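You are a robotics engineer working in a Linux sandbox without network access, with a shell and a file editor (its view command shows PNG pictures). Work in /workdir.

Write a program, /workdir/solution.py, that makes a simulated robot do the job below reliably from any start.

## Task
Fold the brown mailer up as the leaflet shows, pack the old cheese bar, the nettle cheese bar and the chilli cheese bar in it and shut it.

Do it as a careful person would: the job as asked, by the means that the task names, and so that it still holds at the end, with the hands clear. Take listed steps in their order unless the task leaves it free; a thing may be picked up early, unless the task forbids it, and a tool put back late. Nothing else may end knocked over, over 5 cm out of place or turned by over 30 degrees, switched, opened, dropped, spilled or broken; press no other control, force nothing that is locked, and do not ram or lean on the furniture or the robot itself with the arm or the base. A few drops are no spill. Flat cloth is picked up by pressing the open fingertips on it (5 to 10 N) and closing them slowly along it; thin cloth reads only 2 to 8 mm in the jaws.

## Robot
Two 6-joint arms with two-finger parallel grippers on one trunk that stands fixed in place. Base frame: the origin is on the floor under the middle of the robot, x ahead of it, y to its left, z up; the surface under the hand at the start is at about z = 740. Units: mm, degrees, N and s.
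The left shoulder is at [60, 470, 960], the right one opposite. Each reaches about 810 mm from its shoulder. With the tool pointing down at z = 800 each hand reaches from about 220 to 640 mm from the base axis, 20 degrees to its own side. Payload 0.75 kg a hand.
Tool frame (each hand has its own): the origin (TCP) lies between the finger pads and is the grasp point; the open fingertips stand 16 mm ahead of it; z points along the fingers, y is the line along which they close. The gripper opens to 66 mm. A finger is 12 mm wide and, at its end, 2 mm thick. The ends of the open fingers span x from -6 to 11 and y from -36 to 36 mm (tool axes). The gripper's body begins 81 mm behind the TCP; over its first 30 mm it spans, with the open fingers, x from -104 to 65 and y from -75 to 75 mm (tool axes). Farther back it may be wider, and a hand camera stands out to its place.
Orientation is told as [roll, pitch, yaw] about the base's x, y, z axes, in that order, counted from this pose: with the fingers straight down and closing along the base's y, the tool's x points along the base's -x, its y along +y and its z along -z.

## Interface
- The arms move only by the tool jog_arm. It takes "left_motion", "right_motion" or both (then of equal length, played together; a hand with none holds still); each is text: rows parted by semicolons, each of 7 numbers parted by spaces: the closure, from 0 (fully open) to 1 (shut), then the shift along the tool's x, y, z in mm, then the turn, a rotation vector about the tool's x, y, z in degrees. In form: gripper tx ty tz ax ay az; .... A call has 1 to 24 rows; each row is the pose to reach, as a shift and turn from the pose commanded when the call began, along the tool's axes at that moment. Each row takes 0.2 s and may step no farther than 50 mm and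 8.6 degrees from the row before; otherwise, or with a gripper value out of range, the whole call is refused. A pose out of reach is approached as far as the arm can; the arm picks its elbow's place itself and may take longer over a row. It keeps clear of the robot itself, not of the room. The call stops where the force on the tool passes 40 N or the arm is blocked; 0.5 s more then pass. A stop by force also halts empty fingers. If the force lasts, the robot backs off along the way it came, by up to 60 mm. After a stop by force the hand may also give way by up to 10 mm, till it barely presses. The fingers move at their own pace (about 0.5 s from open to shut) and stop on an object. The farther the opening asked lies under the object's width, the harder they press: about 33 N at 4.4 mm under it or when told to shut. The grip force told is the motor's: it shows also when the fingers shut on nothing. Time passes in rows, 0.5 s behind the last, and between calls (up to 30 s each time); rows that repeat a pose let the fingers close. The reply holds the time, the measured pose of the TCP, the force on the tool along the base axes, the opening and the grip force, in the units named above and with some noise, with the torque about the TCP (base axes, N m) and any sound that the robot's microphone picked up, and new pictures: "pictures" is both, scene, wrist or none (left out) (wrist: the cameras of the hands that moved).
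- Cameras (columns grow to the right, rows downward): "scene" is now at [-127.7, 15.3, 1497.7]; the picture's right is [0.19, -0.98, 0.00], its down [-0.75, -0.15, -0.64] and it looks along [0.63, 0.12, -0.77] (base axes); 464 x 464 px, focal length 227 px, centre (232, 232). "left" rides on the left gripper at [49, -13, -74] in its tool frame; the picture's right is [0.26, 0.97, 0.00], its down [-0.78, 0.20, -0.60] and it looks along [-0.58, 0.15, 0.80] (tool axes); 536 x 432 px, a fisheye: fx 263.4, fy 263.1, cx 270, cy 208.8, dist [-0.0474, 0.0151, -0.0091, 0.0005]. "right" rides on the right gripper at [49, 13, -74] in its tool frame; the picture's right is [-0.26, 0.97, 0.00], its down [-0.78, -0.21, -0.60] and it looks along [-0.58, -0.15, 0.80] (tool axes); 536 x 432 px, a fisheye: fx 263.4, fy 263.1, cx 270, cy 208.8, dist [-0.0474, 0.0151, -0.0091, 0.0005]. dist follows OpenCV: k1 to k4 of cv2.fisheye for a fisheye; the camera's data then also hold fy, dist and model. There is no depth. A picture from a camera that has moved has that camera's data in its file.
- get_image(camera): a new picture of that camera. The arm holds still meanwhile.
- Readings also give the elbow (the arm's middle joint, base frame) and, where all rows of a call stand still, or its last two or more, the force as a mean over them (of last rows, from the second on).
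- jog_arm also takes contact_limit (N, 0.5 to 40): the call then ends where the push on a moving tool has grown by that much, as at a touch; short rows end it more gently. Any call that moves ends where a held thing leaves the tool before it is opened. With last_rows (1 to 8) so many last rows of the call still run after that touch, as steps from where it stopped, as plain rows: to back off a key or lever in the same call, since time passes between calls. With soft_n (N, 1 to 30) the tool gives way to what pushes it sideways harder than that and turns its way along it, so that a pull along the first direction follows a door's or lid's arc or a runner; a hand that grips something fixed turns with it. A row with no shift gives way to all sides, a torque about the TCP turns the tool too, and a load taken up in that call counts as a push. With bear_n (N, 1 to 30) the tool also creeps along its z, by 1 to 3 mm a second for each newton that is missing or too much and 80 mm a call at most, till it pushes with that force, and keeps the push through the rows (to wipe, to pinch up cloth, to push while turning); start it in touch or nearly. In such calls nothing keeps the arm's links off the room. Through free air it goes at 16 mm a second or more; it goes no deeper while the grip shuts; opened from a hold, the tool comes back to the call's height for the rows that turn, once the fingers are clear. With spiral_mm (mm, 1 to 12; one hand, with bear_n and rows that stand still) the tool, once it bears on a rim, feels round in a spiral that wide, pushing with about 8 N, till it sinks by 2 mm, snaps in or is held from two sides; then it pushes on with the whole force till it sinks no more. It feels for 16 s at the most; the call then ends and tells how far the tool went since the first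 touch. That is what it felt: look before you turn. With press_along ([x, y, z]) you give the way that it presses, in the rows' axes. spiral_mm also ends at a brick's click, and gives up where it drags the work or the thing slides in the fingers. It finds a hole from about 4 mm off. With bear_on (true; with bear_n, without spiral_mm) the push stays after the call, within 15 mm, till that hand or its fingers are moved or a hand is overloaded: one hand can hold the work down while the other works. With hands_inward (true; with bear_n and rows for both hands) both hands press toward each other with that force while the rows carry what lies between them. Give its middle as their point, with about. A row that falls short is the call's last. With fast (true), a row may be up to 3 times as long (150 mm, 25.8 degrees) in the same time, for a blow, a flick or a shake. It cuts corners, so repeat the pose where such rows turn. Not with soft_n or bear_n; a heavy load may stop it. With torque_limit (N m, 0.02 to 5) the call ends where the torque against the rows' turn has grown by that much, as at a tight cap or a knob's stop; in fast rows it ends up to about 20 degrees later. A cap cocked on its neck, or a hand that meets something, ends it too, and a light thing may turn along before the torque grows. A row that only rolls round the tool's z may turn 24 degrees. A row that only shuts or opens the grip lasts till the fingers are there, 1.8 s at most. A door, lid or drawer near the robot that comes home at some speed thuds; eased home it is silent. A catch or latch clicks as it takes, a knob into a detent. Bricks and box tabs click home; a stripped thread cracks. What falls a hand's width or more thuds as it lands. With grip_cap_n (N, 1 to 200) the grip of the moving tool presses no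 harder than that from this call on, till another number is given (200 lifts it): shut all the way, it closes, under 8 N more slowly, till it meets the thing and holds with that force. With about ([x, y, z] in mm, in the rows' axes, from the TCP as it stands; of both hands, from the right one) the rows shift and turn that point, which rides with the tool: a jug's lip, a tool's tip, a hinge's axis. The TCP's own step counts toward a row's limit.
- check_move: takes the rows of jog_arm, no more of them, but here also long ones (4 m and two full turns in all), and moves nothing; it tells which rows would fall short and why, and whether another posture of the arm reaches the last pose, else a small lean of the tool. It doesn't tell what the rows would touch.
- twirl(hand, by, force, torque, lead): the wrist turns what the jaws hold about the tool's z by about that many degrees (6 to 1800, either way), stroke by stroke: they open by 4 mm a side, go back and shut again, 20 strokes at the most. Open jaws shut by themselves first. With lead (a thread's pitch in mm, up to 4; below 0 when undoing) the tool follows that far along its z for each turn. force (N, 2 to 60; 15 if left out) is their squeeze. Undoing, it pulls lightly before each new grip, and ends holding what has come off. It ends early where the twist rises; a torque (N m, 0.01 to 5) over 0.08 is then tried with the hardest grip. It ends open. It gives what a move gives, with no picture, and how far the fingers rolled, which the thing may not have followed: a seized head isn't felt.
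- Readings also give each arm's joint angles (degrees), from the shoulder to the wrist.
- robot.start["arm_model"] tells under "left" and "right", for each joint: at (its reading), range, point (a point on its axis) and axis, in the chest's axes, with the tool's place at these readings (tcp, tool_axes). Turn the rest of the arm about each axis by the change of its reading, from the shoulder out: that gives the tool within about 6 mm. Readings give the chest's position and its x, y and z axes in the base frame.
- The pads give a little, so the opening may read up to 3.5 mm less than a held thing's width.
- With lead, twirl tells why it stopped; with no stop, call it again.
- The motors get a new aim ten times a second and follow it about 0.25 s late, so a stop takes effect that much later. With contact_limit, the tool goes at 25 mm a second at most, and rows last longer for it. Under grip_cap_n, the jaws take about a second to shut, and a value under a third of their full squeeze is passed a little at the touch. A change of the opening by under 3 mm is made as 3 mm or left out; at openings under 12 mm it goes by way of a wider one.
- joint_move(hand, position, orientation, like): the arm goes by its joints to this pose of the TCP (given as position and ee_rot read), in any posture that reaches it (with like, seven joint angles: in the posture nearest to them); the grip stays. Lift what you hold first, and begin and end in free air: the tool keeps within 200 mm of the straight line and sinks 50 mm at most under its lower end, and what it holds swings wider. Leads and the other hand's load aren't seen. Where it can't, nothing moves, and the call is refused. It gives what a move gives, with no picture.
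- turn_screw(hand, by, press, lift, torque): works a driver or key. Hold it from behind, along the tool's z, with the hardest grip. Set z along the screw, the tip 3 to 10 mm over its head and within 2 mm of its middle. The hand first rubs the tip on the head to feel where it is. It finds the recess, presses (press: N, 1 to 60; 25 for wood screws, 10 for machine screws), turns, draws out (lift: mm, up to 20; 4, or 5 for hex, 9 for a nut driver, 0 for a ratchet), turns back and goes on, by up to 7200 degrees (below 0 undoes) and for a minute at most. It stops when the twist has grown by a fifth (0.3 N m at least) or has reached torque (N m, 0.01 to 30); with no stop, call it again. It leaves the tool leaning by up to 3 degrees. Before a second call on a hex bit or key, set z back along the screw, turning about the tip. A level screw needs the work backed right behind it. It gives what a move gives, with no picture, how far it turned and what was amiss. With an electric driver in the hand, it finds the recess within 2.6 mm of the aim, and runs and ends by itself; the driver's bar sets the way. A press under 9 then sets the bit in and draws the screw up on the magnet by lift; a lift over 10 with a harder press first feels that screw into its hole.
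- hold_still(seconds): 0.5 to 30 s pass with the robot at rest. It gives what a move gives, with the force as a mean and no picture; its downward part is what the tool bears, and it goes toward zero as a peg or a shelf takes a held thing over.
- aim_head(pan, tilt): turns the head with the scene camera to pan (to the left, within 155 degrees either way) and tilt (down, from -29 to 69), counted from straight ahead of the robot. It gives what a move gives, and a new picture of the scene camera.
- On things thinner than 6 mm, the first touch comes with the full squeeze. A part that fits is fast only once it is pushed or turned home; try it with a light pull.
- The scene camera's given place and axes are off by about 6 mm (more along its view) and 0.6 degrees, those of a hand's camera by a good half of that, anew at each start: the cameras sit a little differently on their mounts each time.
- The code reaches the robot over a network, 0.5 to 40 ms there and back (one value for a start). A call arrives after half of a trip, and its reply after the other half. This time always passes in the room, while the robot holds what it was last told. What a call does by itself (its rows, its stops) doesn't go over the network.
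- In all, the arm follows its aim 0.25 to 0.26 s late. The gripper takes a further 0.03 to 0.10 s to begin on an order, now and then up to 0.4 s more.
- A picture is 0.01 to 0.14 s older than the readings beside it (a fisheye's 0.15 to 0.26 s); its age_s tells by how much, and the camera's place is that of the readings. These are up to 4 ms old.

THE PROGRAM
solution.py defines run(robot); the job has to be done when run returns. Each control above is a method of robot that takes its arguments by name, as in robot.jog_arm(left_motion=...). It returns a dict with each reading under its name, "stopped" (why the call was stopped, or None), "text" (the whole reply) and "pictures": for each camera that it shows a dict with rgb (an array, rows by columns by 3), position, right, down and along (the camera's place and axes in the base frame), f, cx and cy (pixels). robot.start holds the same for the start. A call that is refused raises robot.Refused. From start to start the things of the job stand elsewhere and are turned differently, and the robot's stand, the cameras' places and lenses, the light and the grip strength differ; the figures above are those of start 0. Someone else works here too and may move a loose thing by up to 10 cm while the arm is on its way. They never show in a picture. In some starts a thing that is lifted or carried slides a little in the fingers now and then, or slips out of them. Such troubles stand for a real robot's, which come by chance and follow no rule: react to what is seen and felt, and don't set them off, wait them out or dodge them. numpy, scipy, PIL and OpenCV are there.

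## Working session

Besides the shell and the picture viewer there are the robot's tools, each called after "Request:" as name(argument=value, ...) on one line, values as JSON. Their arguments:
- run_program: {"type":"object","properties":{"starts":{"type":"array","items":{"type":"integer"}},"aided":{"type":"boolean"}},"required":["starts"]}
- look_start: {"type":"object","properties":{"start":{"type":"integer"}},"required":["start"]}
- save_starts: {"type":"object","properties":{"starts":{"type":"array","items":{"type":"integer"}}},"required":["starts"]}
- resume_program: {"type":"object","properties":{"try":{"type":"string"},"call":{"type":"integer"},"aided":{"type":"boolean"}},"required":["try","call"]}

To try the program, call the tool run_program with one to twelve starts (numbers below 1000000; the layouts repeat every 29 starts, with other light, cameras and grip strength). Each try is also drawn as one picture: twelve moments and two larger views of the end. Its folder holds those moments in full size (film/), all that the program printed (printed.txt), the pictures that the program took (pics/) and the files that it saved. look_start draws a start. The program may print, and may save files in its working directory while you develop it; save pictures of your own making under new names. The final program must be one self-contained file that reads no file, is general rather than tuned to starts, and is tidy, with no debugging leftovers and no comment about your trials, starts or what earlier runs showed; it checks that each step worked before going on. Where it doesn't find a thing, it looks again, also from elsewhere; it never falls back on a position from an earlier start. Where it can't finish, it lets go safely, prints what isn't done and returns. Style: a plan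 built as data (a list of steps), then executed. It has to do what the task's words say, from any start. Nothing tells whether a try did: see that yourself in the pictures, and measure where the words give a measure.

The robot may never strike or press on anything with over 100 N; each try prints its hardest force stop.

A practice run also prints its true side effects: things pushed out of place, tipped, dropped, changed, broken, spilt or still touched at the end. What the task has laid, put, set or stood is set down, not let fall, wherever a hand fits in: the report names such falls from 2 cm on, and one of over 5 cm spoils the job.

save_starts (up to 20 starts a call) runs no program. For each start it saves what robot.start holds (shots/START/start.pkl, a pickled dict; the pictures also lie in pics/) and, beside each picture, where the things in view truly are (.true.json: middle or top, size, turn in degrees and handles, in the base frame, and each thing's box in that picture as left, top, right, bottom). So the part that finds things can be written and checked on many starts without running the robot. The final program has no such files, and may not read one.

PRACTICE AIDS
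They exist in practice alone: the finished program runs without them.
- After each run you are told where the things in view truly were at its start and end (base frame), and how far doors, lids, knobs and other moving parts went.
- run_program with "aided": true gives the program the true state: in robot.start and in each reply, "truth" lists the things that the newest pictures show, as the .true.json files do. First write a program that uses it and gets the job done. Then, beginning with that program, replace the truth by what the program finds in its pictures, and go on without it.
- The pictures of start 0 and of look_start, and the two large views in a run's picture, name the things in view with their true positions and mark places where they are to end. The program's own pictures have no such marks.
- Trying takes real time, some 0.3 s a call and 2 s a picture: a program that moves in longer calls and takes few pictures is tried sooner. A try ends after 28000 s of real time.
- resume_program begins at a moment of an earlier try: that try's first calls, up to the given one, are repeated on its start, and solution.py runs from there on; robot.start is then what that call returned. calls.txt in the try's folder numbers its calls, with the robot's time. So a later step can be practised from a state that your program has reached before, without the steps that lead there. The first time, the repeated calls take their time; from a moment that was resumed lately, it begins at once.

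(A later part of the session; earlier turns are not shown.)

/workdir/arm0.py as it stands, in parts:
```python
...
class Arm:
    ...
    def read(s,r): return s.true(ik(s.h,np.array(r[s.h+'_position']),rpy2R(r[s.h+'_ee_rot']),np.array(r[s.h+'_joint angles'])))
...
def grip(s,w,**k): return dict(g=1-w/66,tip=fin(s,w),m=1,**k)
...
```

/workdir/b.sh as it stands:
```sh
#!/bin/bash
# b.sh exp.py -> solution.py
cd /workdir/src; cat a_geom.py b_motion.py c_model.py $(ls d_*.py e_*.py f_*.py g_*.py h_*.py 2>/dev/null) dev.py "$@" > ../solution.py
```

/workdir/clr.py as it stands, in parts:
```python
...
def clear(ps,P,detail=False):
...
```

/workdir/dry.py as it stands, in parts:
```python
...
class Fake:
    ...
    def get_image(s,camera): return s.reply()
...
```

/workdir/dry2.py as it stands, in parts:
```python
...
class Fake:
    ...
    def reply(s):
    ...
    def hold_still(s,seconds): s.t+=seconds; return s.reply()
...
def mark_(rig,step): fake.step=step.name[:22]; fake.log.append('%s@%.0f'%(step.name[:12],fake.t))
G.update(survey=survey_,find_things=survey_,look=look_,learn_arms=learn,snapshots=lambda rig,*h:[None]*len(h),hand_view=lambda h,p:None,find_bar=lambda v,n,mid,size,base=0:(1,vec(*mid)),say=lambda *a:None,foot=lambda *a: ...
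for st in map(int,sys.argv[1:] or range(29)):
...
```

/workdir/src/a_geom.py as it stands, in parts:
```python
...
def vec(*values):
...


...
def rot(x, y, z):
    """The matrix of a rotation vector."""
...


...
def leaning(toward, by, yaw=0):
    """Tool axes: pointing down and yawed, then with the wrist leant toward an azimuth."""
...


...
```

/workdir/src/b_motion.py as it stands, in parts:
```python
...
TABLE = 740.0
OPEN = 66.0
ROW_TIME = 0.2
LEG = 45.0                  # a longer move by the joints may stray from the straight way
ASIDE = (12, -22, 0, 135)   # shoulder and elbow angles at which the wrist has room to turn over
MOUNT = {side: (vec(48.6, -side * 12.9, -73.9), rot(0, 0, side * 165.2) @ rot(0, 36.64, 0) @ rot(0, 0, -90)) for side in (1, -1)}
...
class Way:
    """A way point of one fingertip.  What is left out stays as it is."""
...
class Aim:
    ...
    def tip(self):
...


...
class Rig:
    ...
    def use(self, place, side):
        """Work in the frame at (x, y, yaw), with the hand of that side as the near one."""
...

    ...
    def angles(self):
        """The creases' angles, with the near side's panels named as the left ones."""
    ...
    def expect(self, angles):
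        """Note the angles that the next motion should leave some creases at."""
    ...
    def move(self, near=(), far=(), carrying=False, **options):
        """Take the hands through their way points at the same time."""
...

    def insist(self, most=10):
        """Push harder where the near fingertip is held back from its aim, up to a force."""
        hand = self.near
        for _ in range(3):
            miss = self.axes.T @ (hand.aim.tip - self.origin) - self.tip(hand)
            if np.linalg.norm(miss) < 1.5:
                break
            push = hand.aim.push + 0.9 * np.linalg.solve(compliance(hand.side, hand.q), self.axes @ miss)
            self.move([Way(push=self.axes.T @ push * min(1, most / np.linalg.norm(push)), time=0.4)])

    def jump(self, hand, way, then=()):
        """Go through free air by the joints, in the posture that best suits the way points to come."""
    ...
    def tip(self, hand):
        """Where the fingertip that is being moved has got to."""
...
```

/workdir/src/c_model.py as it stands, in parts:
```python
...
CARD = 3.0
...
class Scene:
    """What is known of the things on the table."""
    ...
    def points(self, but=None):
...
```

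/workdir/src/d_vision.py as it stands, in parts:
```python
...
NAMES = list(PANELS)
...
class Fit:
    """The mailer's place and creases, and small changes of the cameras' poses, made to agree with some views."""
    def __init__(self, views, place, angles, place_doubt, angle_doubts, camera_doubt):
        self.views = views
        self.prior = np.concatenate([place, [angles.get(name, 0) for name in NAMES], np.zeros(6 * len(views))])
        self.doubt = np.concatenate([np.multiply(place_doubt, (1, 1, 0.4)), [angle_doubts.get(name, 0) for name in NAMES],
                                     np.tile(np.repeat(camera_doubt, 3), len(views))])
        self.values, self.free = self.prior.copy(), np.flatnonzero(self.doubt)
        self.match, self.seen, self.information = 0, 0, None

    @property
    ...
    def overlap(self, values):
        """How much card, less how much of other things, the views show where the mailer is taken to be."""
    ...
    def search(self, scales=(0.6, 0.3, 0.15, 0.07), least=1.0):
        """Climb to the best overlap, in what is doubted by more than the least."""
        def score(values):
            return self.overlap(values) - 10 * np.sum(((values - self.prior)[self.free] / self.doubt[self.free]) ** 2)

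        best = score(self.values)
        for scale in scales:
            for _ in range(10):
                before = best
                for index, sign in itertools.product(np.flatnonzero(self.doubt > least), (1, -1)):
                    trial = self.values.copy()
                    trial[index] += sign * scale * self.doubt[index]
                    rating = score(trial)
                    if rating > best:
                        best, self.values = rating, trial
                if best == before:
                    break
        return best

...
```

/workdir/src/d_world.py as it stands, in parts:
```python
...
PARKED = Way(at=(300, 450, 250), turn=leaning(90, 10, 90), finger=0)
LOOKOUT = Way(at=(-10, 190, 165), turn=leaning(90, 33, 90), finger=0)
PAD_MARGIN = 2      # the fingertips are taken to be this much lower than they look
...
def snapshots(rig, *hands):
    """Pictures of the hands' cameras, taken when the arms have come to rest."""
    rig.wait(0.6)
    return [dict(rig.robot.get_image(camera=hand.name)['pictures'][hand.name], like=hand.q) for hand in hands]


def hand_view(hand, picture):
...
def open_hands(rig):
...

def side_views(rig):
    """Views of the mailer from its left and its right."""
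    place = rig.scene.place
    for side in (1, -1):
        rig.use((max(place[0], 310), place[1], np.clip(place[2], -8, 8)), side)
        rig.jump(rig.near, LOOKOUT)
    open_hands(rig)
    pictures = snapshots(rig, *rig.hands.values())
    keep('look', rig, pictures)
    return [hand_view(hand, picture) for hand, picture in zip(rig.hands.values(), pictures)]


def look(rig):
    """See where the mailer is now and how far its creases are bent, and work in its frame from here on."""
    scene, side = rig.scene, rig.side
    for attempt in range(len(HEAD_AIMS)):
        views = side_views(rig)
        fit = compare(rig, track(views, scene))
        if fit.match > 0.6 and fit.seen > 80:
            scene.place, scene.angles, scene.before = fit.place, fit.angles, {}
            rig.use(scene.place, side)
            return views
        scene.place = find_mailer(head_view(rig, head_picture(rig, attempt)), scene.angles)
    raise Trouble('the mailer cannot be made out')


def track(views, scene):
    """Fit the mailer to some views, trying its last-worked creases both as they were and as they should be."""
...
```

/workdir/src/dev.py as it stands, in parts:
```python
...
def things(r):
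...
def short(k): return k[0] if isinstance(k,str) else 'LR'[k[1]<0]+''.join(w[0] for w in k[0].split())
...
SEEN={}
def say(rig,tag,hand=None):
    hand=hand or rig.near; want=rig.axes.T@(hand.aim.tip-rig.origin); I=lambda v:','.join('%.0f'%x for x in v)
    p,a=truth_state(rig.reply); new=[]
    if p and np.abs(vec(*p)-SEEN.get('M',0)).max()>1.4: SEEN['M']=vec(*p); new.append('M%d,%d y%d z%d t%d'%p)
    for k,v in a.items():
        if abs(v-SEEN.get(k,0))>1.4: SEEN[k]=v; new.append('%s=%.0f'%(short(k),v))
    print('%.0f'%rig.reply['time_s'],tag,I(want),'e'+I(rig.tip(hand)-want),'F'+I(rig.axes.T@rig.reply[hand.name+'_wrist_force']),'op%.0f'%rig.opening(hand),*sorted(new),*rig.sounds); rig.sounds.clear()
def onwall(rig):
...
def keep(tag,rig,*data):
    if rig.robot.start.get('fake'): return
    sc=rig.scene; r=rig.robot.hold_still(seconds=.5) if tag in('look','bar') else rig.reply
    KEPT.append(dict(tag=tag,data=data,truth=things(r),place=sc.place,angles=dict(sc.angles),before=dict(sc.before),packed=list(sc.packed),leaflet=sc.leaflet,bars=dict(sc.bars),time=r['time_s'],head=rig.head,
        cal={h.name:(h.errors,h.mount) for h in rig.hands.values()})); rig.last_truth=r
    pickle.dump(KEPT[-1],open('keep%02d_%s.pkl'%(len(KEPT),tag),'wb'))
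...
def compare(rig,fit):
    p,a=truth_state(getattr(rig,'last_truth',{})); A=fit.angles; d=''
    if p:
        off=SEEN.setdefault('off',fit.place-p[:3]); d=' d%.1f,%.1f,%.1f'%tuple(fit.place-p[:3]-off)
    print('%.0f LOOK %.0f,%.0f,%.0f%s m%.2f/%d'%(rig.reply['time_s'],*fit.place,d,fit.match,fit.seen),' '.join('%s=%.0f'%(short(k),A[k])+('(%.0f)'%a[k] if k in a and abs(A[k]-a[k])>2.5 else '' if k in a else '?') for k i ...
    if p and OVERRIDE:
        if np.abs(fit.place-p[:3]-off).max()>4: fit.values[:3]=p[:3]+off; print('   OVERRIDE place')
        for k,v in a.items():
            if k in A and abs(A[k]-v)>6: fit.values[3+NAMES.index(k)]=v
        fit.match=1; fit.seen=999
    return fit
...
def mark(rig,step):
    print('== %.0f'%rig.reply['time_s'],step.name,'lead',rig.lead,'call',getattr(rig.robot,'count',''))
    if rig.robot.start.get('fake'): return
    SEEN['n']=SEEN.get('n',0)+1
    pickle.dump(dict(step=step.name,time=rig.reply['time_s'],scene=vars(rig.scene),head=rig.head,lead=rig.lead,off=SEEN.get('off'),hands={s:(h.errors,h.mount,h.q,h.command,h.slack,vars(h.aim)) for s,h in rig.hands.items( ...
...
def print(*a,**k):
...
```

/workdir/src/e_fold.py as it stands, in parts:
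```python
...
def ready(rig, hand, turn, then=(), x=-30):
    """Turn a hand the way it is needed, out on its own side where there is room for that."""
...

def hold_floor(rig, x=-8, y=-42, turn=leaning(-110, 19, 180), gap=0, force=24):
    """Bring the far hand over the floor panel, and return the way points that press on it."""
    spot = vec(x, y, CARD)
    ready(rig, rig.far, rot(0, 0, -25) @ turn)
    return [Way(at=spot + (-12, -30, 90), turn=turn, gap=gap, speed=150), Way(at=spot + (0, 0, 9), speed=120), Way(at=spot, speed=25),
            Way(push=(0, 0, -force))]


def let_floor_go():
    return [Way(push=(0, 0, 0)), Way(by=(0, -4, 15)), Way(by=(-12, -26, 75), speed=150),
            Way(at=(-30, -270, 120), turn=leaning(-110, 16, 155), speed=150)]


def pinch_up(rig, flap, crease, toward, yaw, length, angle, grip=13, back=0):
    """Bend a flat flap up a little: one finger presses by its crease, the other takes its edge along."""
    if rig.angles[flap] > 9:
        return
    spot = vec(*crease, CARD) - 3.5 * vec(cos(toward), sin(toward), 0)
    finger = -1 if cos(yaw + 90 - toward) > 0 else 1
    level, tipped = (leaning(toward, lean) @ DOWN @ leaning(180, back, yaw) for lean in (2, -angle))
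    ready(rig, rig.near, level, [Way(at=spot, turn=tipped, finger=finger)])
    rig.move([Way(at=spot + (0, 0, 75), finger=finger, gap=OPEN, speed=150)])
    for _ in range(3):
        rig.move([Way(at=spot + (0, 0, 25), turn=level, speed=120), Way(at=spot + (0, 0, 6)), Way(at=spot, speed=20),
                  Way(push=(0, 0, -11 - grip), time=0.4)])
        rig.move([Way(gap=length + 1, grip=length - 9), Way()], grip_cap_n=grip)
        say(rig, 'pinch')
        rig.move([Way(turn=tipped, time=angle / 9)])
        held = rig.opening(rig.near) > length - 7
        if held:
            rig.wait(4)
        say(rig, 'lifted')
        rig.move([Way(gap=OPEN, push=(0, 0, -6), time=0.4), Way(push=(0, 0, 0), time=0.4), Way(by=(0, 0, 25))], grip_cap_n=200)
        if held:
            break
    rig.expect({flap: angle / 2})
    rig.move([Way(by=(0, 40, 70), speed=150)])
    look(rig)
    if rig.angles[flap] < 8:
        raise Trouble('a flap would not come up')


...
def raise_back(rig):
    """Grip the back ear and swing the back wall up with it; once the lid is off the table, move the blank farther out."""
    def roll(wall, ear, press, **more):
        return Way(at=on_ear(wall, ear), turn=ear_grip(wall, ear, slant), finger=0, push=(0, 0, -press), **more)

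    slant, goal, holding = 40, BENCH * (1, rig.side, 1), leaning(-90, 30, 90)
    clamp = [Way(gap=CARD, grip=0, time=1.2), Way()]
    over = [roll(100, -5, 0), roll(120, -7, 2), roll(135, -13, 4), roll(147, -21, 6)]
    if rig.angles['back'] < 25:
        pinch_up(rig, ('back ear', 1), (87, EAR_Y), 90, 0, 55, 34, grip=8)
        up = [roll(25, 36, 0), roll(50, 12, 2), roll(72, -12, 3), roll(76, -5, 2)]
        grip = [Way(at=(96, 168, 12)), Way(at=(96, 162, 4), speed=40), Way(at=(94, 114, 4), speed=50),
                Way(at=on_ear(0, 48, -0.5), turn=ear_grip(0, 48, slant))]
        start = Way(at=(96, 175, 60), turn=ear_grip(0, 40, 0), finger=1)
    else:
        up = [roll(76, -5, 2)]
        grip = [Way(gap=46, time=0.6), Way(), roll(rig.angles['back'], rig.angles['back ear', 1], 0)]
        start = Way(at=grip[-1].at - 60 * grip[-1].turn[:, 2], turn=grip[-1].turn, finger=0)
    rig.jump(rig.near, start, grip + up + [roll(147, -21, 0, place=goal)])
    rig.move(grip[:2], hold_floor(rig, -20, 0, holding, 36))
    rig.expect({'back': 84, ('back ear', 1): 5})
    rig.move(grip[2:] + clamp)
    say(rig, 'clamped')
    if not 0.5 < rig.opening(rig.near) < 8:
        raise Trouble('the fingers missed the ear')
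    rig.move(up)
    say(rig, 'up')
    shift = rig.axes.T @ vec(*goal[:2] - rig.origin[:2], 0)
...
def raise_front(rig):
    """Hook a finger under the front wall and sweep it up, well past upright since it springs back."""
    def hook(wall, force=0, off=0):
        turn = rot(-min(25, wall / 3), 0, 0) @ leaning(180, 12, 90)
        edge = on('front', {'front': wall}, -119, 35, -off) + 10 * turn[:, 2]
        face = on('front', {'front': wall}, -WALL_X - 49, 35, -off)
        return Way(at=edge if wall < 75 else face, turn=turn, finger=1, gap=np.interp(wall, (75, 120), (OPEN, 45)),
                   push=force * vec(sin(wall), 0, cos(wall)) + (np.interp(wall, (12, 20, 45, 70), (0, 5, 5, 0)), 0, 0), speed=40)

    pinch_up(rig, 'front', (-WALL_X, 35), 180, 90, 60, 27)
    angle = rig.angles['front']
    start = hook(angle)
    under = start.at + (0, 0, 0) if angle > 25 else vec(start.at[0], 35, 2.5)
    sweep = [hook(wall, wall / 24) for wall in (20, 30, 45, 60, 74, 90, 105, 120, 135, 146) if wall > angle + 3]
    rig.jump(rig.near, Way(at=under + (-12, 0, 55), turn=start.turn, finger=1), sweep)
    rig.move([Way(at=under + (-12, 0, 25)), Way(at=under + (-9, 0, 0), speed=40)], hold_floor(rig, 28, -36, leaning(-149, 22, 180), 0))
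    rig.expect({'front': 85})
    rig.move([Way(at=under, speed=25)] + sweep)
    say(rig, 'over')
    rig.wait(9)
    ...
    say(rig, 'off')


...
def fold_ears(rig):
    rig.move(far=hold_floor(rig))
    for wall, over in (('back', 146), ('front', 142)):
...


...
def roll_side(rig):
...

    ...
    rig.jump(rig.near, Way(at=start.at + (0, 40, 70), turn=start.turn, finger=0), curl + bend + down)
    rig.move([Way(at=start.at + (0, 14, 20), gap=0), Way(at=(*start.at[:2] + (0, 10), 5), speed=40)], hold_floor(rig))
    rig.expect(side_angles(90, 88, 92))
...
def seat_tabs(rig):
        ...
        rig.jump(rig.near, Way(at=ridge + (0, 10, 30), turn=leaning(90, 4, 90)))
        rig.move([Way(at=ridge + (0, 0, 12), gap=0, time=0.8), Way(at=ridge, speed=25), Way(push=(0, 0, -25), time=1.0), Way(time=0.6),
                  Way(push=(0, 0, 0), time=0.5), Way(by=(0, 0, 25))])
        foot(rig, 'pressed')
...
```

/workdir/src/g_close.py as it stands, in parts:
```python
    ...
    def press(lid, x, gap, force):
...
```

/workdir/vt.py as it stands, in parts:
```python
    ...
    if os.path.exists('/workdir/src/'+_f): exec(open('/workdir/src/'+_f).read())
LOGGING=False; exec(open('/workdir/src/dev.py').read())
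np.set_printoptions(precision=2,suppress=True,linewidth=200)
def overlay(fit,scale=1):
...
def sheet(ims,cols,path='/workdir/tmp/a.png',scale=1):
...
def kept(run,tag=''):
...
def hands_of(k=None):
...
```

```bash
cd /workdir; wc -l runs/072*/log.txt; cut -c1-200 runs/072_start19/log.txt
```

```text
   67 runs/072_start0/log.txt
   55 runs/072_start11/log.txt
   62 runs/072_start19/log.txt
  184 total
== 0 find the things and learn where the hands are lead 1 call <function Robot.__getattr__.<locals>.call at 0x7f74034bf7e0>
    old 0.73 [427.8 385.5  37. ]
    nettle 0.62 [663.9 194.   88. ]
    chilli 0.74 [ 442.4 -380.9  122. ]
found [380.8  56.1  -6. ] leaflet [ 748.  -221.5  740. ] [ 810.  194. 1020.]
calibrated 1.0 [8, 8]
head 0.9864864864864865 [-10.3  -8.2   4.7] [-0.6  0.3 -0.2]
== 80 lay the blank out lead 1 call <function Robot.__getattr__.<locals>.call at 0x7f74031fba60>
    old 0.72 [413.1 367.2  37. ]
    nettle 0.63 [648. 175.  88.]
    chilli 0.74 [ 430.2 -401.7  122. ]
89 LOOK 370,37,-6 d0.0,0.0,0.0 m0.95/427 
    old left 0 4 0.85 [413.7 366.4  37. ] [ 2.5 -0.2 -2. ]
103 grip 0,0,6 e1,2,-1 F-1,0,6 op46 M370,39 y-5 z741 t0
110 down 0,-0,5 e-0,-0,-0 F1,0,2 op46
   moved old [440.  480.  -28.7]
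120 LOOK 370,37,-6 d-0.2,-0.1,0.0 m0.95/427 
    chilli right 0 4 0.87 [ 431.3 -397.6  120. ] [-4.8 -2.3 -1. ]
138 grip 0,-0,6 e2,-0,-1 F0,-0,5 op46
147 down 0,-0,5 e-0,1,-0 F-0,-0,5 op46
   moved chilli [ 440.  -500.   -33.9]
155 LOOK 370,37,-6 d-0.2,-0.0,-0.0 m0.95/424 
172 slid 367,231,73 e-0,1,2 F5,-3,-5 op66 M307,71 y6 z742 t0
176 LOOK 307,69,5 d-0.1,0.6,-0.2 m0.95/384 
== 176 raise the back wall lead 1 call <function Robot.__getattr__.<locals>.call at 0x7f74031fba60>
185 pinch 87,96,3 e-2,1,-2 F-6,6,23 op58
194 lifted 87,96,3 e-2,0,-1 F-6,7,25 op56 Lbe=39
202 LOOK 307,68,5 d-0.8,-0.2,-0.3 m0.95/398 Lbe=18
222 clamped 87,119,19 e1,1,0 F4,-1,5 op2 Lbe=48
226 up 68,126,28 e3,3,-2 F7,-1,-2 op2 Lbe=-3 b=73
230 moved 68,126,28 e2,6,-3 F-8,4,4 op2 Lbe=-1 M374,19 y-3 z741 t0
247 dwell 41,124,25 e0,3,-1 F3,-2,0 op2 Lbe=-17 M367,16 y-5 z742 t0 b=142
254 off 55,212,118 e0,1,0 F7,-3,-5 op30 Lbe=4 M369,12 y-3 z741 t0
269 LOOK 367,9,-3 d-1.8,-0.8,0.1 m0.93/405 b=82? Lbe=4
== 269 raise the front wall lead 1 call <function Robot.__getattr__.<locals>.call at 0x7f74031fbb00>
278 pinch -56,35,3 e-1,1,-1 F-7,6,26 op63 M367,12 y-3 z741 t0 b=82
287 lifted -56,35,3 e-7,1,0 F-7,9,29 op56 f=31
293 LOOK 368,8,-3 d-0.7,-0.4,0.2 m0.94/358 f=11?
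312 over -19,35,30 e-2,-1,3 F-13,9,13 op46 Lfe=-14 M369,11 y-3 z741 t0 Rfe=-14 f=143
327 off -85,175,139 e-1,0,1 F5,-5,-1 op61 Lfe=-12 Rfe=-12
338 LOOK 369,9,-3 d-0.9,-0.1,0.1 m0.71/416 f=-52? Lfe=1(-12) Rfe=1(-12)
== 338 raise the front wall lead 1 call <function Robot.__getattr__.<locals>.call at 0x7f74031fbb00>
346 pinch -56,35,3 e-4,2,-1 F-3,4,26 op52 f=86
350 lifted -56,35,3 e-3,2,-0 F-5,5,26 op50
355 pinch -56,35,3 e-3,2,-0 F-3,3,24 op54 b=80
359 lifted -56,35,3 e-3,2,-0 F-4,6,25 op49
364 pinch -56,35,3 e-3,2,-1 F-3,5,25 op53
368 lifted -56,35,3 e-2,3,-0 F-4,5,24 op51
374 LOOK 367,6,-3 d-0.7,-0.2,0.2 m0.70/414 f=-49?
raise the front wall: a flap would not come up
387 LOOK 367,6,-3 d-0.7,-0.4,0.3 m0.69/424 
== 387 raise the front wall lead 1 call <function Robot.__getattr__.<locals>.call at 0x7f74031fbb00>
396 pinch -56,35,3 e-2,1,-1 F-1,2,25 op51 M367,9 y-3 z742 t0
400 lifted -56,35,3 e-2,2,-0 F-4,6,24 op49
405 pinch -56,35,3 e-4,1,-0 F-2,4,25 op52
408 lifted -56,35,3 e-3,1,0 F-4,5,25 op50
414 pinch -56,35,3 e-3,1,-1 F-3,4,26 op51
418 lifted -56,35,3 e-3,1,0 F-4,6,25 op49
424 LOOK 366,6,-3 d-0.8,-0.4,-0.6 m0.71/413 f=-49?
raise the front wall: a flap would not come up
437 LOOK 366,6,-3 d-1.0,-0.8,-0.4 m0.73/427 Lfe=-7(-12) Rfe=-8(-12) Ro=-3(0)
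not done: raise the front wall; fold the left ears in; fold the right ears in; stand the walls upright; roll the right side wall in; roll the left side wall in; pack the old cheese bar; pack the nettl
```

```bash
cd /workdir && cat >> vt.py <<'E'

def views_of(k): return [hand_view(h,p) for h,p in zip(hands_of(k),k['data'][0])]
def scene_of(k): return Scene(k['place'],dict(k['angles']),dict(k['before']))
E
cat > tmp/t12.py <<'E'
exec(open('/workdir/vt.py').read())
K=kept('072_start19','look'); print([round(k['time']) for k in K])
k=K[7]; V=views_of(k); sc=scene_of(k); print({short(n):round(a) for n,a in sc.angles.items()},sc.before)
f=Fit(V,sc.place,{**sc.angles,'front':86,('front ear',1):-12,('front ear',-1):-12},15,{},(.7,.2)); print(f.overlap(f.values)); 
g=track(V,sc); print(g.overlap(g.values),g.angles['front'])
m=[]
for v in V:
    c=np.zeros((696,804,3),np.uint8); vv=cv2.resize(((v.vote+1)*127).astype(np.uint8),None,fx=1.5,fy=1.5)[::-1,::-1]; c[:vv.shape[0]]=vv[...,None]; m.append(c)
sheet(overlay(f,1.5)+m,2,scale=.9)
E
python3 tmp/t12.py
```

```text
[90, 121, 156, 178, 203, 270, 294, 338, 375, 388, 425, 438]
{'f': 85, 'b': 82, 'l': -1, 't': 0, 'Lfe': 1, 'Lbe': 5, 'Lw': 0, 'Lo': -2, 'Lt': 0, 'Li': 0, 'Rfe': 1, 'Rbe': 0, 'Rw': -1, 'Ro': -3, 'Rt': -1, 'Ri': -1} {'front': np.float64(10.749821994481138)}
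63702.0
63150.0 -51.519151531291165
```

View /workdir/tmp/a.png

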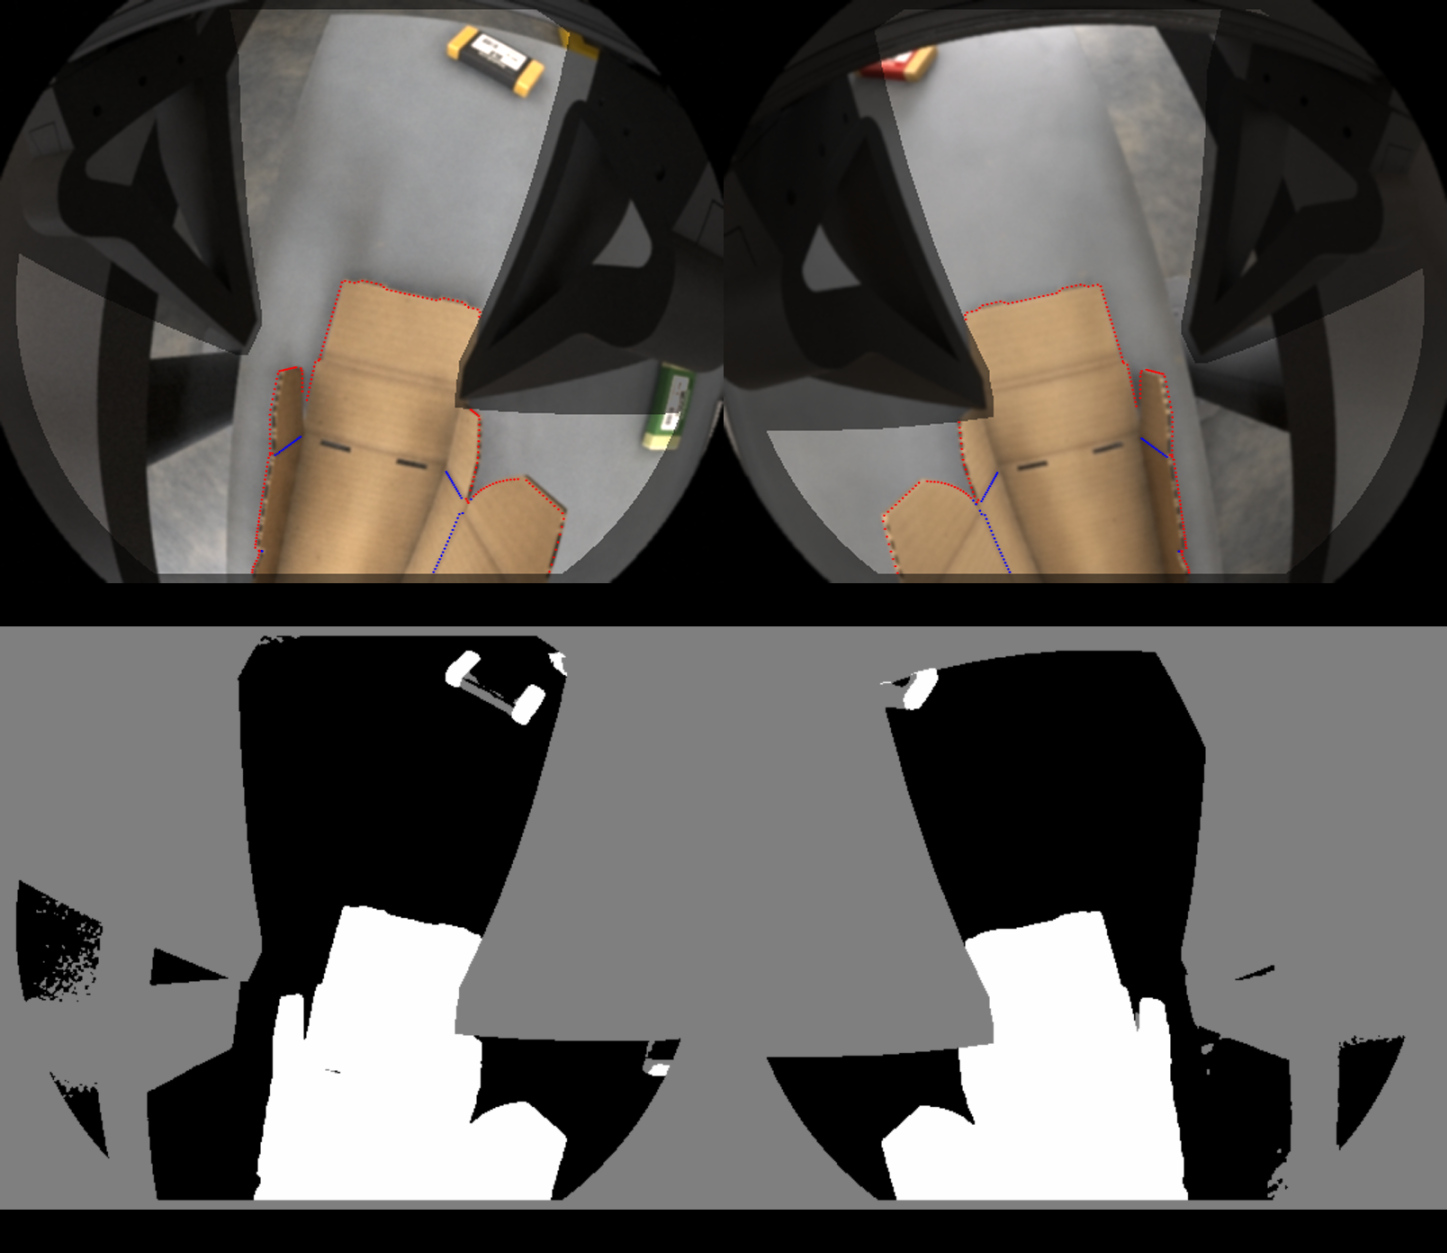

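```bash
cd /workdir && grep -v "^    " runs/072_start0/log.txt | sed -n '4,32p' | cut -c1-150; grep -B2 -A1 -i "force" runs/072_start11/log.txt | cut -c1-200; grep -A12 "raise the back" runs/072_start11/log.txt | head -12| cut -c1-120; grep -c get_image runs/072_start11/calls.txt
```

```text
head 0.9851190476190477 [-1.8 -2.7  4.3] [-0.5  0.6  0. ]
== 84 lay the blank out lead 1 call <function Robot.__getattr__.<locals>.call at 0x7f089d553a60>
94 LOOK 296,17,12 d0.0,0.0,0.0 m0.95/426 
109 grip 0,-0,6 e2,-2,-2 F0,0,4 op46 M294,18 y12 z741 t0
118 down 0,-0,5 e-0,-1,-0 F0,0,2 op46
   moved nettle [440.  460.  -31.3]
126 LOOK 296,17,12 d0.3,-0.1,-0.0 m0.97/416 
144 grip 0,-0,6 e2,-0,-1 F-0,-0,6 op46
153 down 0,0,5 e-1,0,-0 F1,-1,2 op46
   moved chilli [ 560.  -260.    -9.4]
162 LOOK 296,17,12 d0.1,0.1,-0.0 m0.96/425 
174 slid 362,231,73 e-1,1,-1 F5,-4,-4 op66 M290,75 y7 z742 t0
178 LOOK 291,74,7 d-0.7,0.2,-0.2 m0.95/424 
== 178 raise the back wall lead 1 call <function Robot.__getattr__.<locals>.call at 0x7f089d553a60>
187 pinch 87,97,3 e-3,3,-4 F-2,3,16 op56
192 lifted 87,97,3 e-3,3,-3 F-4,4,18 op46
197 pinch 87,97,3 e-3,2,-4 F-3,2,20 op56
206 lifted 87,97,3 e-3,2,-3 F-5,6,22 op54 Lbe=38
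213 LOOK 293,73,6 d-1.0,0.5,0.2 m0.95/438 Lbe=19
raise the back wall: stopped in row 18 (right hand): the force on the tool passed its limit at 40 N (the readings are from after the stop); the comman
257 LOOK 296,72,4 d-0.2,1.1,0.1 m0.95/444 b=-0? Lbe=37(34)
== 257 raise the back wall lead 1 call <function Robot.__getattr__.<locals>.call at 0x7f089d60a700>
278 clamped 87,119,19 e1,3,-1 F0,2,5 op2 Lbe=49 M295,72 y3 z741 t0
282 up 68,126,28 e3,6,-5 F6,1,-8 op2 Lbe=-2 b=73
286 moved 68,126,28 e1,4,-5 F-6,4,-0 op2 Lbe=-4 M381,6 y1 z742 t0
303 dwell 41,124,25 e-1,2,-2 F2,-1,1 op2 Lbe=-20 M373,6 y-1 z743 t1 b=143
309 off 55,212,118 e-1,-0,1 F7,-4,-4 op30 Lbe=4 M366,8 y-5 z741 t0
325 LOOK 368,8,-5 d0.1,0.9,0.1 m0.90/442 b=83? Lbe=6 Lo=-3(0)
== 325 raise the front wall lead 1 call <function Robot.__getattr__.<locals>.call at 0x7f089d553b00>
133 lifted 87,97,3 e-2,-1,-1 F-4,5,24 op56 Rbe=39
141 LOOK 300,-71,-5 d-1.6,0.6,0.1 m0.96/465 Rbe=20(18)
raise the back wall: stopped in row 18 (left hand): the force on the tool passed its limit at 40 N (the readings are from after the stop); the commanded pose is now the measured one
185 LOOK 309,-65,-2 d-0.3,0.3,0.8 m0.96/447 b=-0? Rbe=30
== 115 raise the back wall lead -1 call <function Robot.__getattr__.<locals>.call at 0x7f47faac7a60>
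124 pinch 87,97,3 e-2,-0,-1 F-3,4,21 op58
133 lifted 87,97,3 e-2,-1,-1 F-4,5,24 op56 Rbe=39
141 LOOK 300,-71,-5 d-1.6,0.6,0.1 m0.96/465 Rbe=20(18)
raise the back wall: stopped in row 18 (left hand): the force on the tool passed its limit at 40 N (the readings are fro
185 LOOK 309,-65,-2 d-0.3,0.3,0.8 m0.96/447 b=-0? Rbe=30
== 185 raise the back wall lead -1 call <function Robot.__getattr__.<locals>.call at 0x7f47fab1fba0>
206 clamped 87,119,19 e2,1,0 F-1,2,6 op2 M306,-59 y-1 z741 t0 Rbe=48
210 up 68,126,28 e3,2,-2 F7,-0,-5 op2 Rbe=-3 b=73
214 moved 68,126,28 e-1,3,-3 F-7,4,4 op2 M368,-8 y4 z741 t0 Rbe=-1
230 dwell 41,124,25 e-1,3,-2 F3,-2,-0 op2 M361,-7 y6 z742 t0 Rbe=-17 b=142
237 off 55,212,118 e-1,-1,1 F6,-3,-4 op30 M364,-5 y4 z741 t0 Rbe=4
38
```

```bash
cd /workdir && python3 - <<'E'
p='src/b_motion.py'; s=open(p).read()
s=s.replace('''    def insist(self''','''    def press(self, hand, force):
        """Feel with a light push where the surface under a fingertip is, then press on it; stay under the robot's force stop."""
        role = 'near' if hand is self.near else 'far'
        self.move(**{role: [Way(push=(0, 0, -10)), Way(time=0.4)]})
        rise = np.clip(self.tip(hand)[2] - (hand.aim.tip[2] - TABLE), -5, 5)
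        spare = SAFE_READING - np.linalg.norm(self.reply[hand.name + '_wrist_force']) + 1.5 * rise
        self.move(**{role: [Way(by=(0, 0, rise), push=(0, 0, -min(force, 10 + spare)), time=0.4)]})

    def insist(self''')
s=s.replace("ROW_TIME = 0.2\n","ROW_TIME = 0.2\nSAFE_READING = 31.0         # of force; the robot stops at 40 N\n")
open(p,'w').write(s)

p='src/e_fold.py'; s=open(p).read()
a=s.index('def hold_floor'); b=s.index('def let_floor_go')
s=s[:a]+'''def hold_floor(rig, near=(), x=-8, y=-42, turn=leaning(-110, 19, 180), gap=0, force=24):
    """Press the floor panel on the table with the far hand, while the near one goes through some way points."""
    spot = vec(x, y, CARD)
    ready(rig, rig.far, rot(0, 0, -25) @ turn)
    rig.move(near, [Way(at=spot + (-12, -30, 90), turn=turn, gap=gap, speed=150), Way(at=spot + (0, 0, 9), speed=120), Way(at=spot, speed=25)])
    rig.press(rig.far, force)
    say(rig, 'hold', rig.far)


'''+s[b:]
s=s.replace('''Way(at=spot, speed=20),
                  Way(push=(0, 0, -11 - grip), time=0.4)])
''','''Way(at=spot, speed=20)])
        rig.press(rig.near, 11 + grip)
''')
s=s.replace("rig.move(grip[:2], hold_floor(rig, -20, 0, holding, 36))","hold_floor(rig, grip[:2], -20, 0, holding, 36, 18)")
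s=s.replace("rig.move([Way(at=under + (-12, 0, 25)), Way(at=under + (-9, 0, 0), speed=40)], hold_floor(rig, 28, -36, leaning(-149, 22, 180), 0))","hold_floor(rig, [Way(at=under + (-12, 0, 25)), Way(at=under + (-9, 0, 0), speed=40)], 28, -36, leaning(-149, 22, 180))")
s=s.replace("rig.move(far=hold_floor(rig))","hold_floor(rig)")
s=s.replace("rig.move([Way(at=start.at + (0, 14, 20), gap=0), Way(at=(*start.at[:2] + (0, 10), 5), speed=40)], hold_floor(rig))","hold_floor(rig, [Way(at=start.at + (0, 14, 20), gap=0), Way(at=(*start.at[:2] + (0, 10), 5), speed=40)])")
s=s.replace('''Way(at=ridge, speed=25), Way(push=(0, 0, -25), time=1.0), Way(time=0.6),
                  Way(push=(0, 0, 0), time=0.5), Way(by=(0, 0, 25))])''','''Way(at=ridge, speed=25)])
        rig.press(rig.near, 25)
        say(rig, 'ridge', keep=True)
        rig.move([Way(time=0.4), Way(push=(0, 0, 0), time=0.5), Way(by=(0, 0, 25))])''')
s=s.replace("roll(135, -13, 4), roll(147, -21, 6)]","roll(135, -13, 5), roll(149, -22, 10)]").replace("[roll(147, -21, 0, place=goal)]","[roll(149, -22, 0, place=goal)]")
s=s.replace("rig.expect({'front': 85})","rig.expect({'front': 85, ('front ear', 1): -11, ('front ear', -1): -11})")
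s=s.replace("under = start.at + (0, 0, 0) if","under = start.at if")
open(p,'w').write(s)

p='src/d_world.py'; s=open(p).read()
s=s.replace("LOOKOUT = Way(at=(-10, 190, 165), turn=leaning(90, 33, 90), finger=0)","LOOKOUTS = [Way(at=(15, 205, 215), turn=leaning(90, 62, 90), finger=0), Way(at=(5, 190, 165), turn=leaning(90, 36, 90), finger=0)]")
a=s.index('def side_views'); b=s.index('def look(')
s=s[:a]+'''def side_views(rig):
    """Views of the mailer from its left and its right, slanting and from above."""
    place, hands, pictures = rig.scene.place, list(rig.hands.values()), []
    for lookout in LOOKOUTS:
        for hand in hands:
            rig.use((max(place[0], 310), place[1], np.clip(place[2], -8, 8)), hand.side)
            rig.jump(hand, lookout)
        open_hands(rig)
        pictures += snapshots(rig, *hands)
    keep('look', rig, pictures)
    return [hand_view(hand, picture) for hand, picture in zip(itertools.cycle(hands), pictures)]


'''+s[b:]
s=s.replace("rig.robot.get_image(camera=hand.name)['pictures']","seen(rig.robot.get_image(camera=hand.name))['pictures']")
open(p,'w').write(s)

p='src/d_vision.py'; s=open(p).read()
s=s.replace('''                    rating = score(trial)
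''','''                    rating = score(trial) if trial[index] >= self.lowest[index] else -np.inf
''')
s=s.replace('''        self.match, self.seen, self.information = 0, 0, None
''','''        self.lowest = np.concatenate([[-np.inf] * 3, [-25 if 'ear' in name[0] else -5 for name in NAMES], [-np.inf] * 6 * len(views)])
        self.match, self.seen, self.information = 0, 0, None
''')
open(p,'w').write(s)

p='src/dev.py'; s=open(p).read()
s=s.replace(",'call',getattr(rig.robot,'count','')","")
s=s.replace("def say(rig,tag,hand=None):","def say(rig,tag,hand=None,keep=False):").replace("*rig.sounds); rig.sounds.clear()","*rig.sounds); keep or rig.sounds.clear()")
s=s.replace("r=rig.robot.hold_still(seconds=.5) if tag in('look','bar') else rig.reply","r=dict(truth=list(MERGED.values()),time_s=rig.reply['time_s']) if tag in('look','bar') else rig.reply; MERGED.clear()")
s+='''MERGED={}
def seen(r):
    MERGED.update({t['name']:t for t in things(r)}); return r
'''
open(p,'w').write(s)
s=open('dry2.py').read().replace("say=lambda *a:None","say=lambda *a,**k:None"); open('dry2.py','w').write(s)
s=open('vt.py').read().replace("zip(hands_of(k),k['data'][0])","zip(hands_of(k)*2,k['data'][0])"); open('vt.py','w').write(s)
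E
./b.sh; python3 dry2.py 19 11 9 26
```

```text
19 lead 1 t1002 c540 cpu8 moved old [460.  440.  -33.7] | moved chilli [ 480.  -400.   -21.7] | moved nettle [480.  200.  -59.4] | done 
      
11 lead -1 t906 c480 cpu4 done 
      
9 lead -1 t984 c531 cpu5 moved old [480.  380.  -40.6] | moved chilli [ 480.  -380.    40.6] | done 
      
26 lead 1 t968 c520 cpu5 moved old [540.  320.  -45.5] | moved chilli [ 480.  -380.   -19.4] | done 
      
```

```bash
cd /workdir && python3 - <<'E'
p='src/dev.py'; s=open(p).read()
s=s.replace("        fit.match=1;","        for k in rig.scene.before:\n            if k not in a and abs(A[k]-rig.scene.angles[k])>12: fit.values[3+NAMES.index(k)]=rig.scene.angles[k]\n        fit.match=1;")
open(p,'w').write(s)
E
./b.sh
```

```text
(no output)
```

Request:
run_program(starts=[19,0,11], aided=true)

```text
start 19: the program ran to its end; ended at 657 s after 438 calls; force stops 1, the hardest at 46 N; side effects: none; picture: runs/073_start19/film.png
truly, at the start (base frame, mm): brown mailer middle [370.0, 39.0, 741.0], turned -95.0 degrees; old cheese bar middle [411.0, 369.0, 749.0], turned -141.0 degrees; brown mailer inside top [374.0, 39.0, 743.0], turned -95.0 degrees; nettle cheese bar middle [654.0, 180.0, 749.0], turned -92.0 degrees; chilli cheese bar middle [436.0, -393.0, 749.0], turned 121.0 degrees; brown mailer left inner wall middle [387.0, 236.0, 741.0], turned to 0.0 degrees (shut 90.0, open 0.0); brown mailer left wall top middle [384.0, 204.0, 741.0], turned to 0.0 degrees (shut 90.0, open 0.0); brown mailer left outer wall middle [382.0, 172.0, 741.0], turned to -0.0 degrees (shut 90.0, open 0.0); brown mailer left back ear middle [468.0, 157.0, 741.0], turned to 0.0 degrees (shut 90.0, open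 0.0); brown mailer left front ear middle [294.0, 172.0, 741.0], turned to -0.0 degrees (shut 90.0, open 0.0); brown mailer right wall top middle [356.0, -126.0, 741.0], turned to 0.0 degrees (shut 90.0, open 0.0); brown mailer right inner wall middle [353.0, -158.0, 741.0], turned to 0.0 degrees (shut 90.0, open 0.0); brown mailer right outer wall middle [359.0, -93.0, 741.0], turned to -0.0 degrees (shut 90.0, open 0.0); brown mailer right front ear middle [272.0, -79.0, 741.0], turned to -0.0 degrees (shut 90.0, open 0.0); brown mailer left lid wing middle [556.0, 137.0, 741.0], turned to 0.0 degrees (shut 90.0, open 0.0); brown mailer right back ear middle [446.0, -94.0, 741.0], turned to 0.0 degrees (shut 90.0, open 0.0)
truly, at the end (base frame, mm): brown mailer middle [396.0, 1.0, 742.0], turned -102.0 degrees; old cheese bar middle [435.0, 482.0, 749.0], turned 153.0 degrees; brown mailer inside top [400.0, 1.0, 743.0], turned -102.0 degrees; nettle cheese bar middle [654.0, 180.0, 749.0], turned -92.0 degrees; chilli cheese bar middle [446.0, -495.0, 749.0], turned -34.0 degrees; brown mailer right inner wall middle [356.0, -192.0, 748.0], turned to 13.9 degrees (shut 90.0, open 0.0); brown mailer right lid wing middle [443.0, -124.0, 858.0], turned to 1.5 degrees (shut 90.0, open 0.0); brown mailer left inner wall middle [436.0, 196.0, 743.0], turned to 0.9 degrees (shut 90.0, open 0.0); brown mailer right wall top middle [363.0, -161.0, 742.0], turned to -0.2 degrees (shut 90.0, open 0.0); brown mailer left wall top middle [429.0, 164.0, 742.0], turned to 1.2 degrees (shut 90.0, open 0.0); brown mailer right outer wall middle [369.0, -129.0, 742.0], turned to 0.0 degrees (shut 90.0, open 0.0); brown mailer left front ear middle [383.0, 109.0, 771.0], turned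 to 84.9 degrees (shut 90.0, open 0.0); brown mailer right back ear middle [411.0, -105.0, 773.0], turned to 86.7 degrees (shut 90.0, open 0.0); brown mailer right front ear middle [342.0, -90.0, 771.0], turned to 88.9 degrees (shut 90.0, open 0.0); brown mailer left lid wing middle [490.0, 98.0, 858.0], turned to 0.1 degrees (shut 90.0, open 0.0); brown mailer left outer wall middle [423.0, 132.0, 742.0], turned to 0.0 degrees (shut 90.0, open 0.0)
truly, parts that move: brown mailer left inner wall turns from 90 (shut) to 0 (open) degrees: 0 at the start, 0 to 2.8 on the way, 0.9 at the end; brown mailer left wall top turns from 90 (shut) to 0 (open) degrees: 0 at the start, 0 to 5 on the way, 1.2 at the end; brown mailer left outer wall turns from 90 (shut) to 0 (open) degrees: -0 at the start, -6.3 to 1.8 on the way, 0 at the end; brown mailer left back ear turns from 90 (shut) to 0 (open) degrees: 0 at the start, -16.6 to 145.5 on the way, 85.8 at the end; brown mailer left front ear turns from 90 (shut) to 0 (open) degrees: -0 at the start, -24.6 to 143.8 on the way, 84.9 at the end; brown mailer right wall top turns from 90 (shut) to 0 (open) degrees: 0 at the start, -0.2 to 0.3 on the way, -0.2 at the end; brown mailer right inner wall turns from 90 (shut) to 0 (open) degrees: 0 at the start, 0 to 32.9 on the way, 13.9 at the end; brown mailer right outer wall turns from 90 (shut) to 0 (open) degrees: -0 at the start, -0.1 to 2 on the way, 0 at the end
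not done: roll the right side wall in; roll the left side wall in; pack the old cheese bar; pack the nettle cheese bar; pack the chilli cheese bar; be

start 0: the program ran to its end; ended at 1181 s after 774 calls; force stops 0; side effects: none; picture: runs/073_start0/film.png
truly, at the start (base frame, mm): brown mailer middle [294.0, 18.0, 741.0], turned -78.0 degrees; old cheese bar middle [312.0, 483.0, 749.0], turned 85.0 degrees; brown mailer inside top [298.0, 19.0, 743.0], turned -78.0 degrees; nettle cheese bar middle [341.0, 338.0, 749.0], turned -34.0 degrees; chilli cheese bar middle [487.0, -175.0, 749.0], turned -15.0 degrees; brown mailer front wall middle [208.0, 0.0, 741.0], turned to 0.0 degrees (shut 90.0, open 0.0); brown mailer back wall middle [381.0, 36.0, 741.0], turned to -0.0 degrees (shut 90.0, open 0.0); brown mailer left inner wall middle [254.0, 212.0, 741.0], turned to 0.0 degrees (shut 90.0, open 0.0); brown mailer left back ear middle [354.0, 159.0, 741.0], turned to 0.0 degrees (shut 90.0, open 0.0); brown mailer right outer wall middle [321.0, -112.0, 741.0], turned to -0.0 degrees (shut 90.0, open 0.0); brown mailer left wall top middle [260.0, 180.0, 741.0], turned to 0.0 degrees (shut 90.0, open 0.0); brown mailer right front ear middle [235.0, -123.0, 741.0], turned to -0.0 degrees (shut 90.0, open 0.0); brown mailer left outer wall middle [267.0, 148.0, 741.0], turned to -0.0 degrees (shut 90.0, open 0.0); brown mailer right back ear middle [405.0, -88.0, 741.0], turned to 0.0 degrees (shut 90.0, open 0.0); brown mailer right wall top middle [328.0, -145.0, 741.0], turned to 0.0 degrees (shut 90.0, open 0.0); brown mailer left lid wing middle [444.0, 165.0, 741.0], turned to 0.0 degrees (shut 90.0, open 0.0)
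truly, at the end (base frame, mm): brown mailer left wall top middle [379.0, 111.0, 801.0], turned to 87.8 degrees (shut 90.0, open 0.0); brown mailer left lid wing middle [374.0, 103.0, 800.0], turned to 91.0 degrees (shut 90.0, open 0.0); brown mailer left outer wall middle [380.0, 114.0, 771.0], turned to 89.5 degrees (shut 90.0, open 0.0); brown mailer right wall top middle [354.0, -88.0, 801.0], turned to 86.5 degrees (shut 90.0, open 0.0); brown mailer right outer wall middle [354.0, -91.0, 771.0], turned to 89.5 degrees (shut 90.0, open 0.0)
truly, parts that move: brown mailer front wall turns from 90 (shut) to 0 (open) degrees: 0 at the start, 0 to 144 on the way, 89 at the end; brown mailer back wall turns from 90 (shut) to 0 (open) degrees: -0 at the start, -0 to 143.5 on the way, 91.2 at the end; brown mailer left inner wall turns from 90 (shut) to 0 (open) degrees: 0 at the start, 0 to 107.3 on the way, 91.5 at the end; brown mailer left back ear turns from 90 (shut) to 0 (open) degrees: 0 at the start, -19.1 to 144.5 on the way, 89.5 at the end; brown mailer right outer wall turns from 90 (shut) to 0 (open) degrees: -0 at the start, -0.1 to 90.8 on the way, 89.5 at the end; brown mailer left wall top turns from 90 (shut) to 0 (open) degrees: 0 at the start, 0 to 98.3 on the way, 87.8 at the end; brown mailer right front ear turns from 90 (shut) to 0 (open) degrees: -0 at the start, -21.4 to 150.3 on the way, 89.5 at the end; brown mailer left outer wall turns from 90 (shut) to 0 (open) degrees: -0 at the start, -0.1 to 90.3 on the way, 89.5 at the end
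not done: shut the lid

start 11: the program ran to its end; ended at 814 s after 526 calls; force stops 0; side effects: none; picture: runs/073_start11/film.png
truly, at the start (base frame, mm): brown mailer middle [342.0, -30.0, 741.0], turned -74.0 degrees; old cheese bar middle [581.0, 212.0, 749.0], turned 157.0 degrees; brown mailer inside top [346.0, -29.0, 743.0], turned -74.0 degrees; nettle cheese bar middle [538.0, 345.0, 749.0], turned -44.0 degrees; chilli cheese bar middle [528.0, -352.0, 749.0], turned -137.0 degrees; brown mailer right outer wall middle [378.0, -158.0, 741.0], turned to -0.0 degrees (shut 90.0, open 0.0); brown mailer right wall top middle [387.0, -190.0, 741.0], turned to 0.0 degrees (shut 90.0, open 0.0); brown mailer right inner wall middle [395.0, -221.0, 741.0], turned to 0.0 degrees (shut 90.0, open 0.0); brown mailer right front ear middle [292.0, -175.0, 741.0], turned to -0.0 degrees (shut 90.0, open 0.0); brown mailer right back ear middle [460.0, -128.0, 741.0], turned to 0.0 degrees (shut 90.0, open 0.0); brown mailer left inner wall middle [289.0, 161.0, 741.0], turned to 0.0 degrees (shut 90.0, open 0.0); brown mailer left wall top middle [298.0, 130.0, 741.0], turned to 0.0 degrees (shut 90.0, open 0.0); brown mailer left outer wall middle [307.0, 98.0, 741.0], turned to -0.0 degrees (shut 90.0, open 0.0); brown mailer left back ear middle [392.0, 115.0, 741.0], turned to 0.0 degrees (shut 90.0, open 0.0); brown mailer front wall middle [257.0, -54.0, 741.0], turned to 0.0 degrees (shut 90.0, open 0.0); brown mailer back wall middle [428.0, -7.0, 741.0], turned to -0.0 degrees (shut 90.0, open 0.0)
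truly, at the end (base frame, mm): brown mailer middle [402.0, -25.0, 741.0], turned -101.0 degrees; old cheese bar middle [581.0, 212.0, 749.0], turned 157.0 degrees; brown mailer inside top [406.0, -26.0, 743.0], turned -101.0 degrees; nettle cheese bar middle [538.0, 345.0, 749.0], turned -44.0 degrees; chilli cheese bar middle [528.0, -352.0, 749.0], turned -137.0 degrees; brown mailer right lid wing middle [440.0, -149.0, 859.0], turned to 1.4 degrees (shut 90.0, open 0.0); brown mailer right wall top middle [382.0, -123.0, 801.0], turned to 87.0 degrees (shut 90.0, open 0.0); brown mailer right outer wall middle [382.0, -127.0, 771.0], turned to 89.5 degrees (shut 90.0, open 0.0); brown mailer right front ear middle [351.0, -117.0, 769.0], turned to 89.5 degrees (shut 90.0, open 0.0); brown mailer right inner wall middle [383.0, -120.0, 772.0], turned to 92.3 degrees (shut 90.0, open 0.0); brown mailer right back ear middle [415.0, -130.0, 771.0], turned to 89.5 degrees (shut 90.0, open 0.0); brown mailer left inner wall middle [440.0, 168.0, 749.0], turned to 14.7 degrees (shut 90.0, open 0.0); brown mailer left wall top middle [434.0, 138.0, 742.0], turned to 0.5 degrees (shut 90.0, open 0.0); brown mailer tuck flap middle [465.0, -38.0, 941.0], turned to -0.0 degrees (shut 90.0, open 0.0)
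truly, parts that move: brown mailer right outer wall turns from 90 (shut) to 0 (open) degrees: -0 at the start, -0.1 to 90.3 on the way, 89.5 at the end; brown mailer right wall top turns from 90 (shut) to 0 (open) degrees: 0 at the start, -0.1 to 96.8 on the way, 87 at the end; brown mailer right inner wall turns from 90 (shut) to 0 (open) degrees: 0 at the start, 0 to 110 on the way, 92.3 at the end; brown mailer right front ear turns from 90 (shut) to 0 (open) degrees: -0 at the start, -23.9 to 151.2 on the way, 89.5 at the end; brown mailer right back ear turns from 90 (shut) to 0 (open) degrees: 0 at the start, -18.4 to 146 on the way, 89.5 at the end; brown mailer left inner wall turns from 90 (shut) to 0 (open) degrees: 0 at the start, 0 to 32.6 on the way, 14.7 at the end; brown mailer left wall top turns from 90 (shut) to 0 (open) degrees: 0 at the start, 0 to 4.1 on the way, 0.5 at the end; brown mailer left outer wall turns from 90 (shut) to 0 (open) degrees: -0 at the start, -5.2 to 0.1 on the way, 0 at the end
not done: roll the left side wall in; pack the old cheese bar; pack the nettle cheese bar; pack the chilli cheese bar; bend the lid's left wing and it
```

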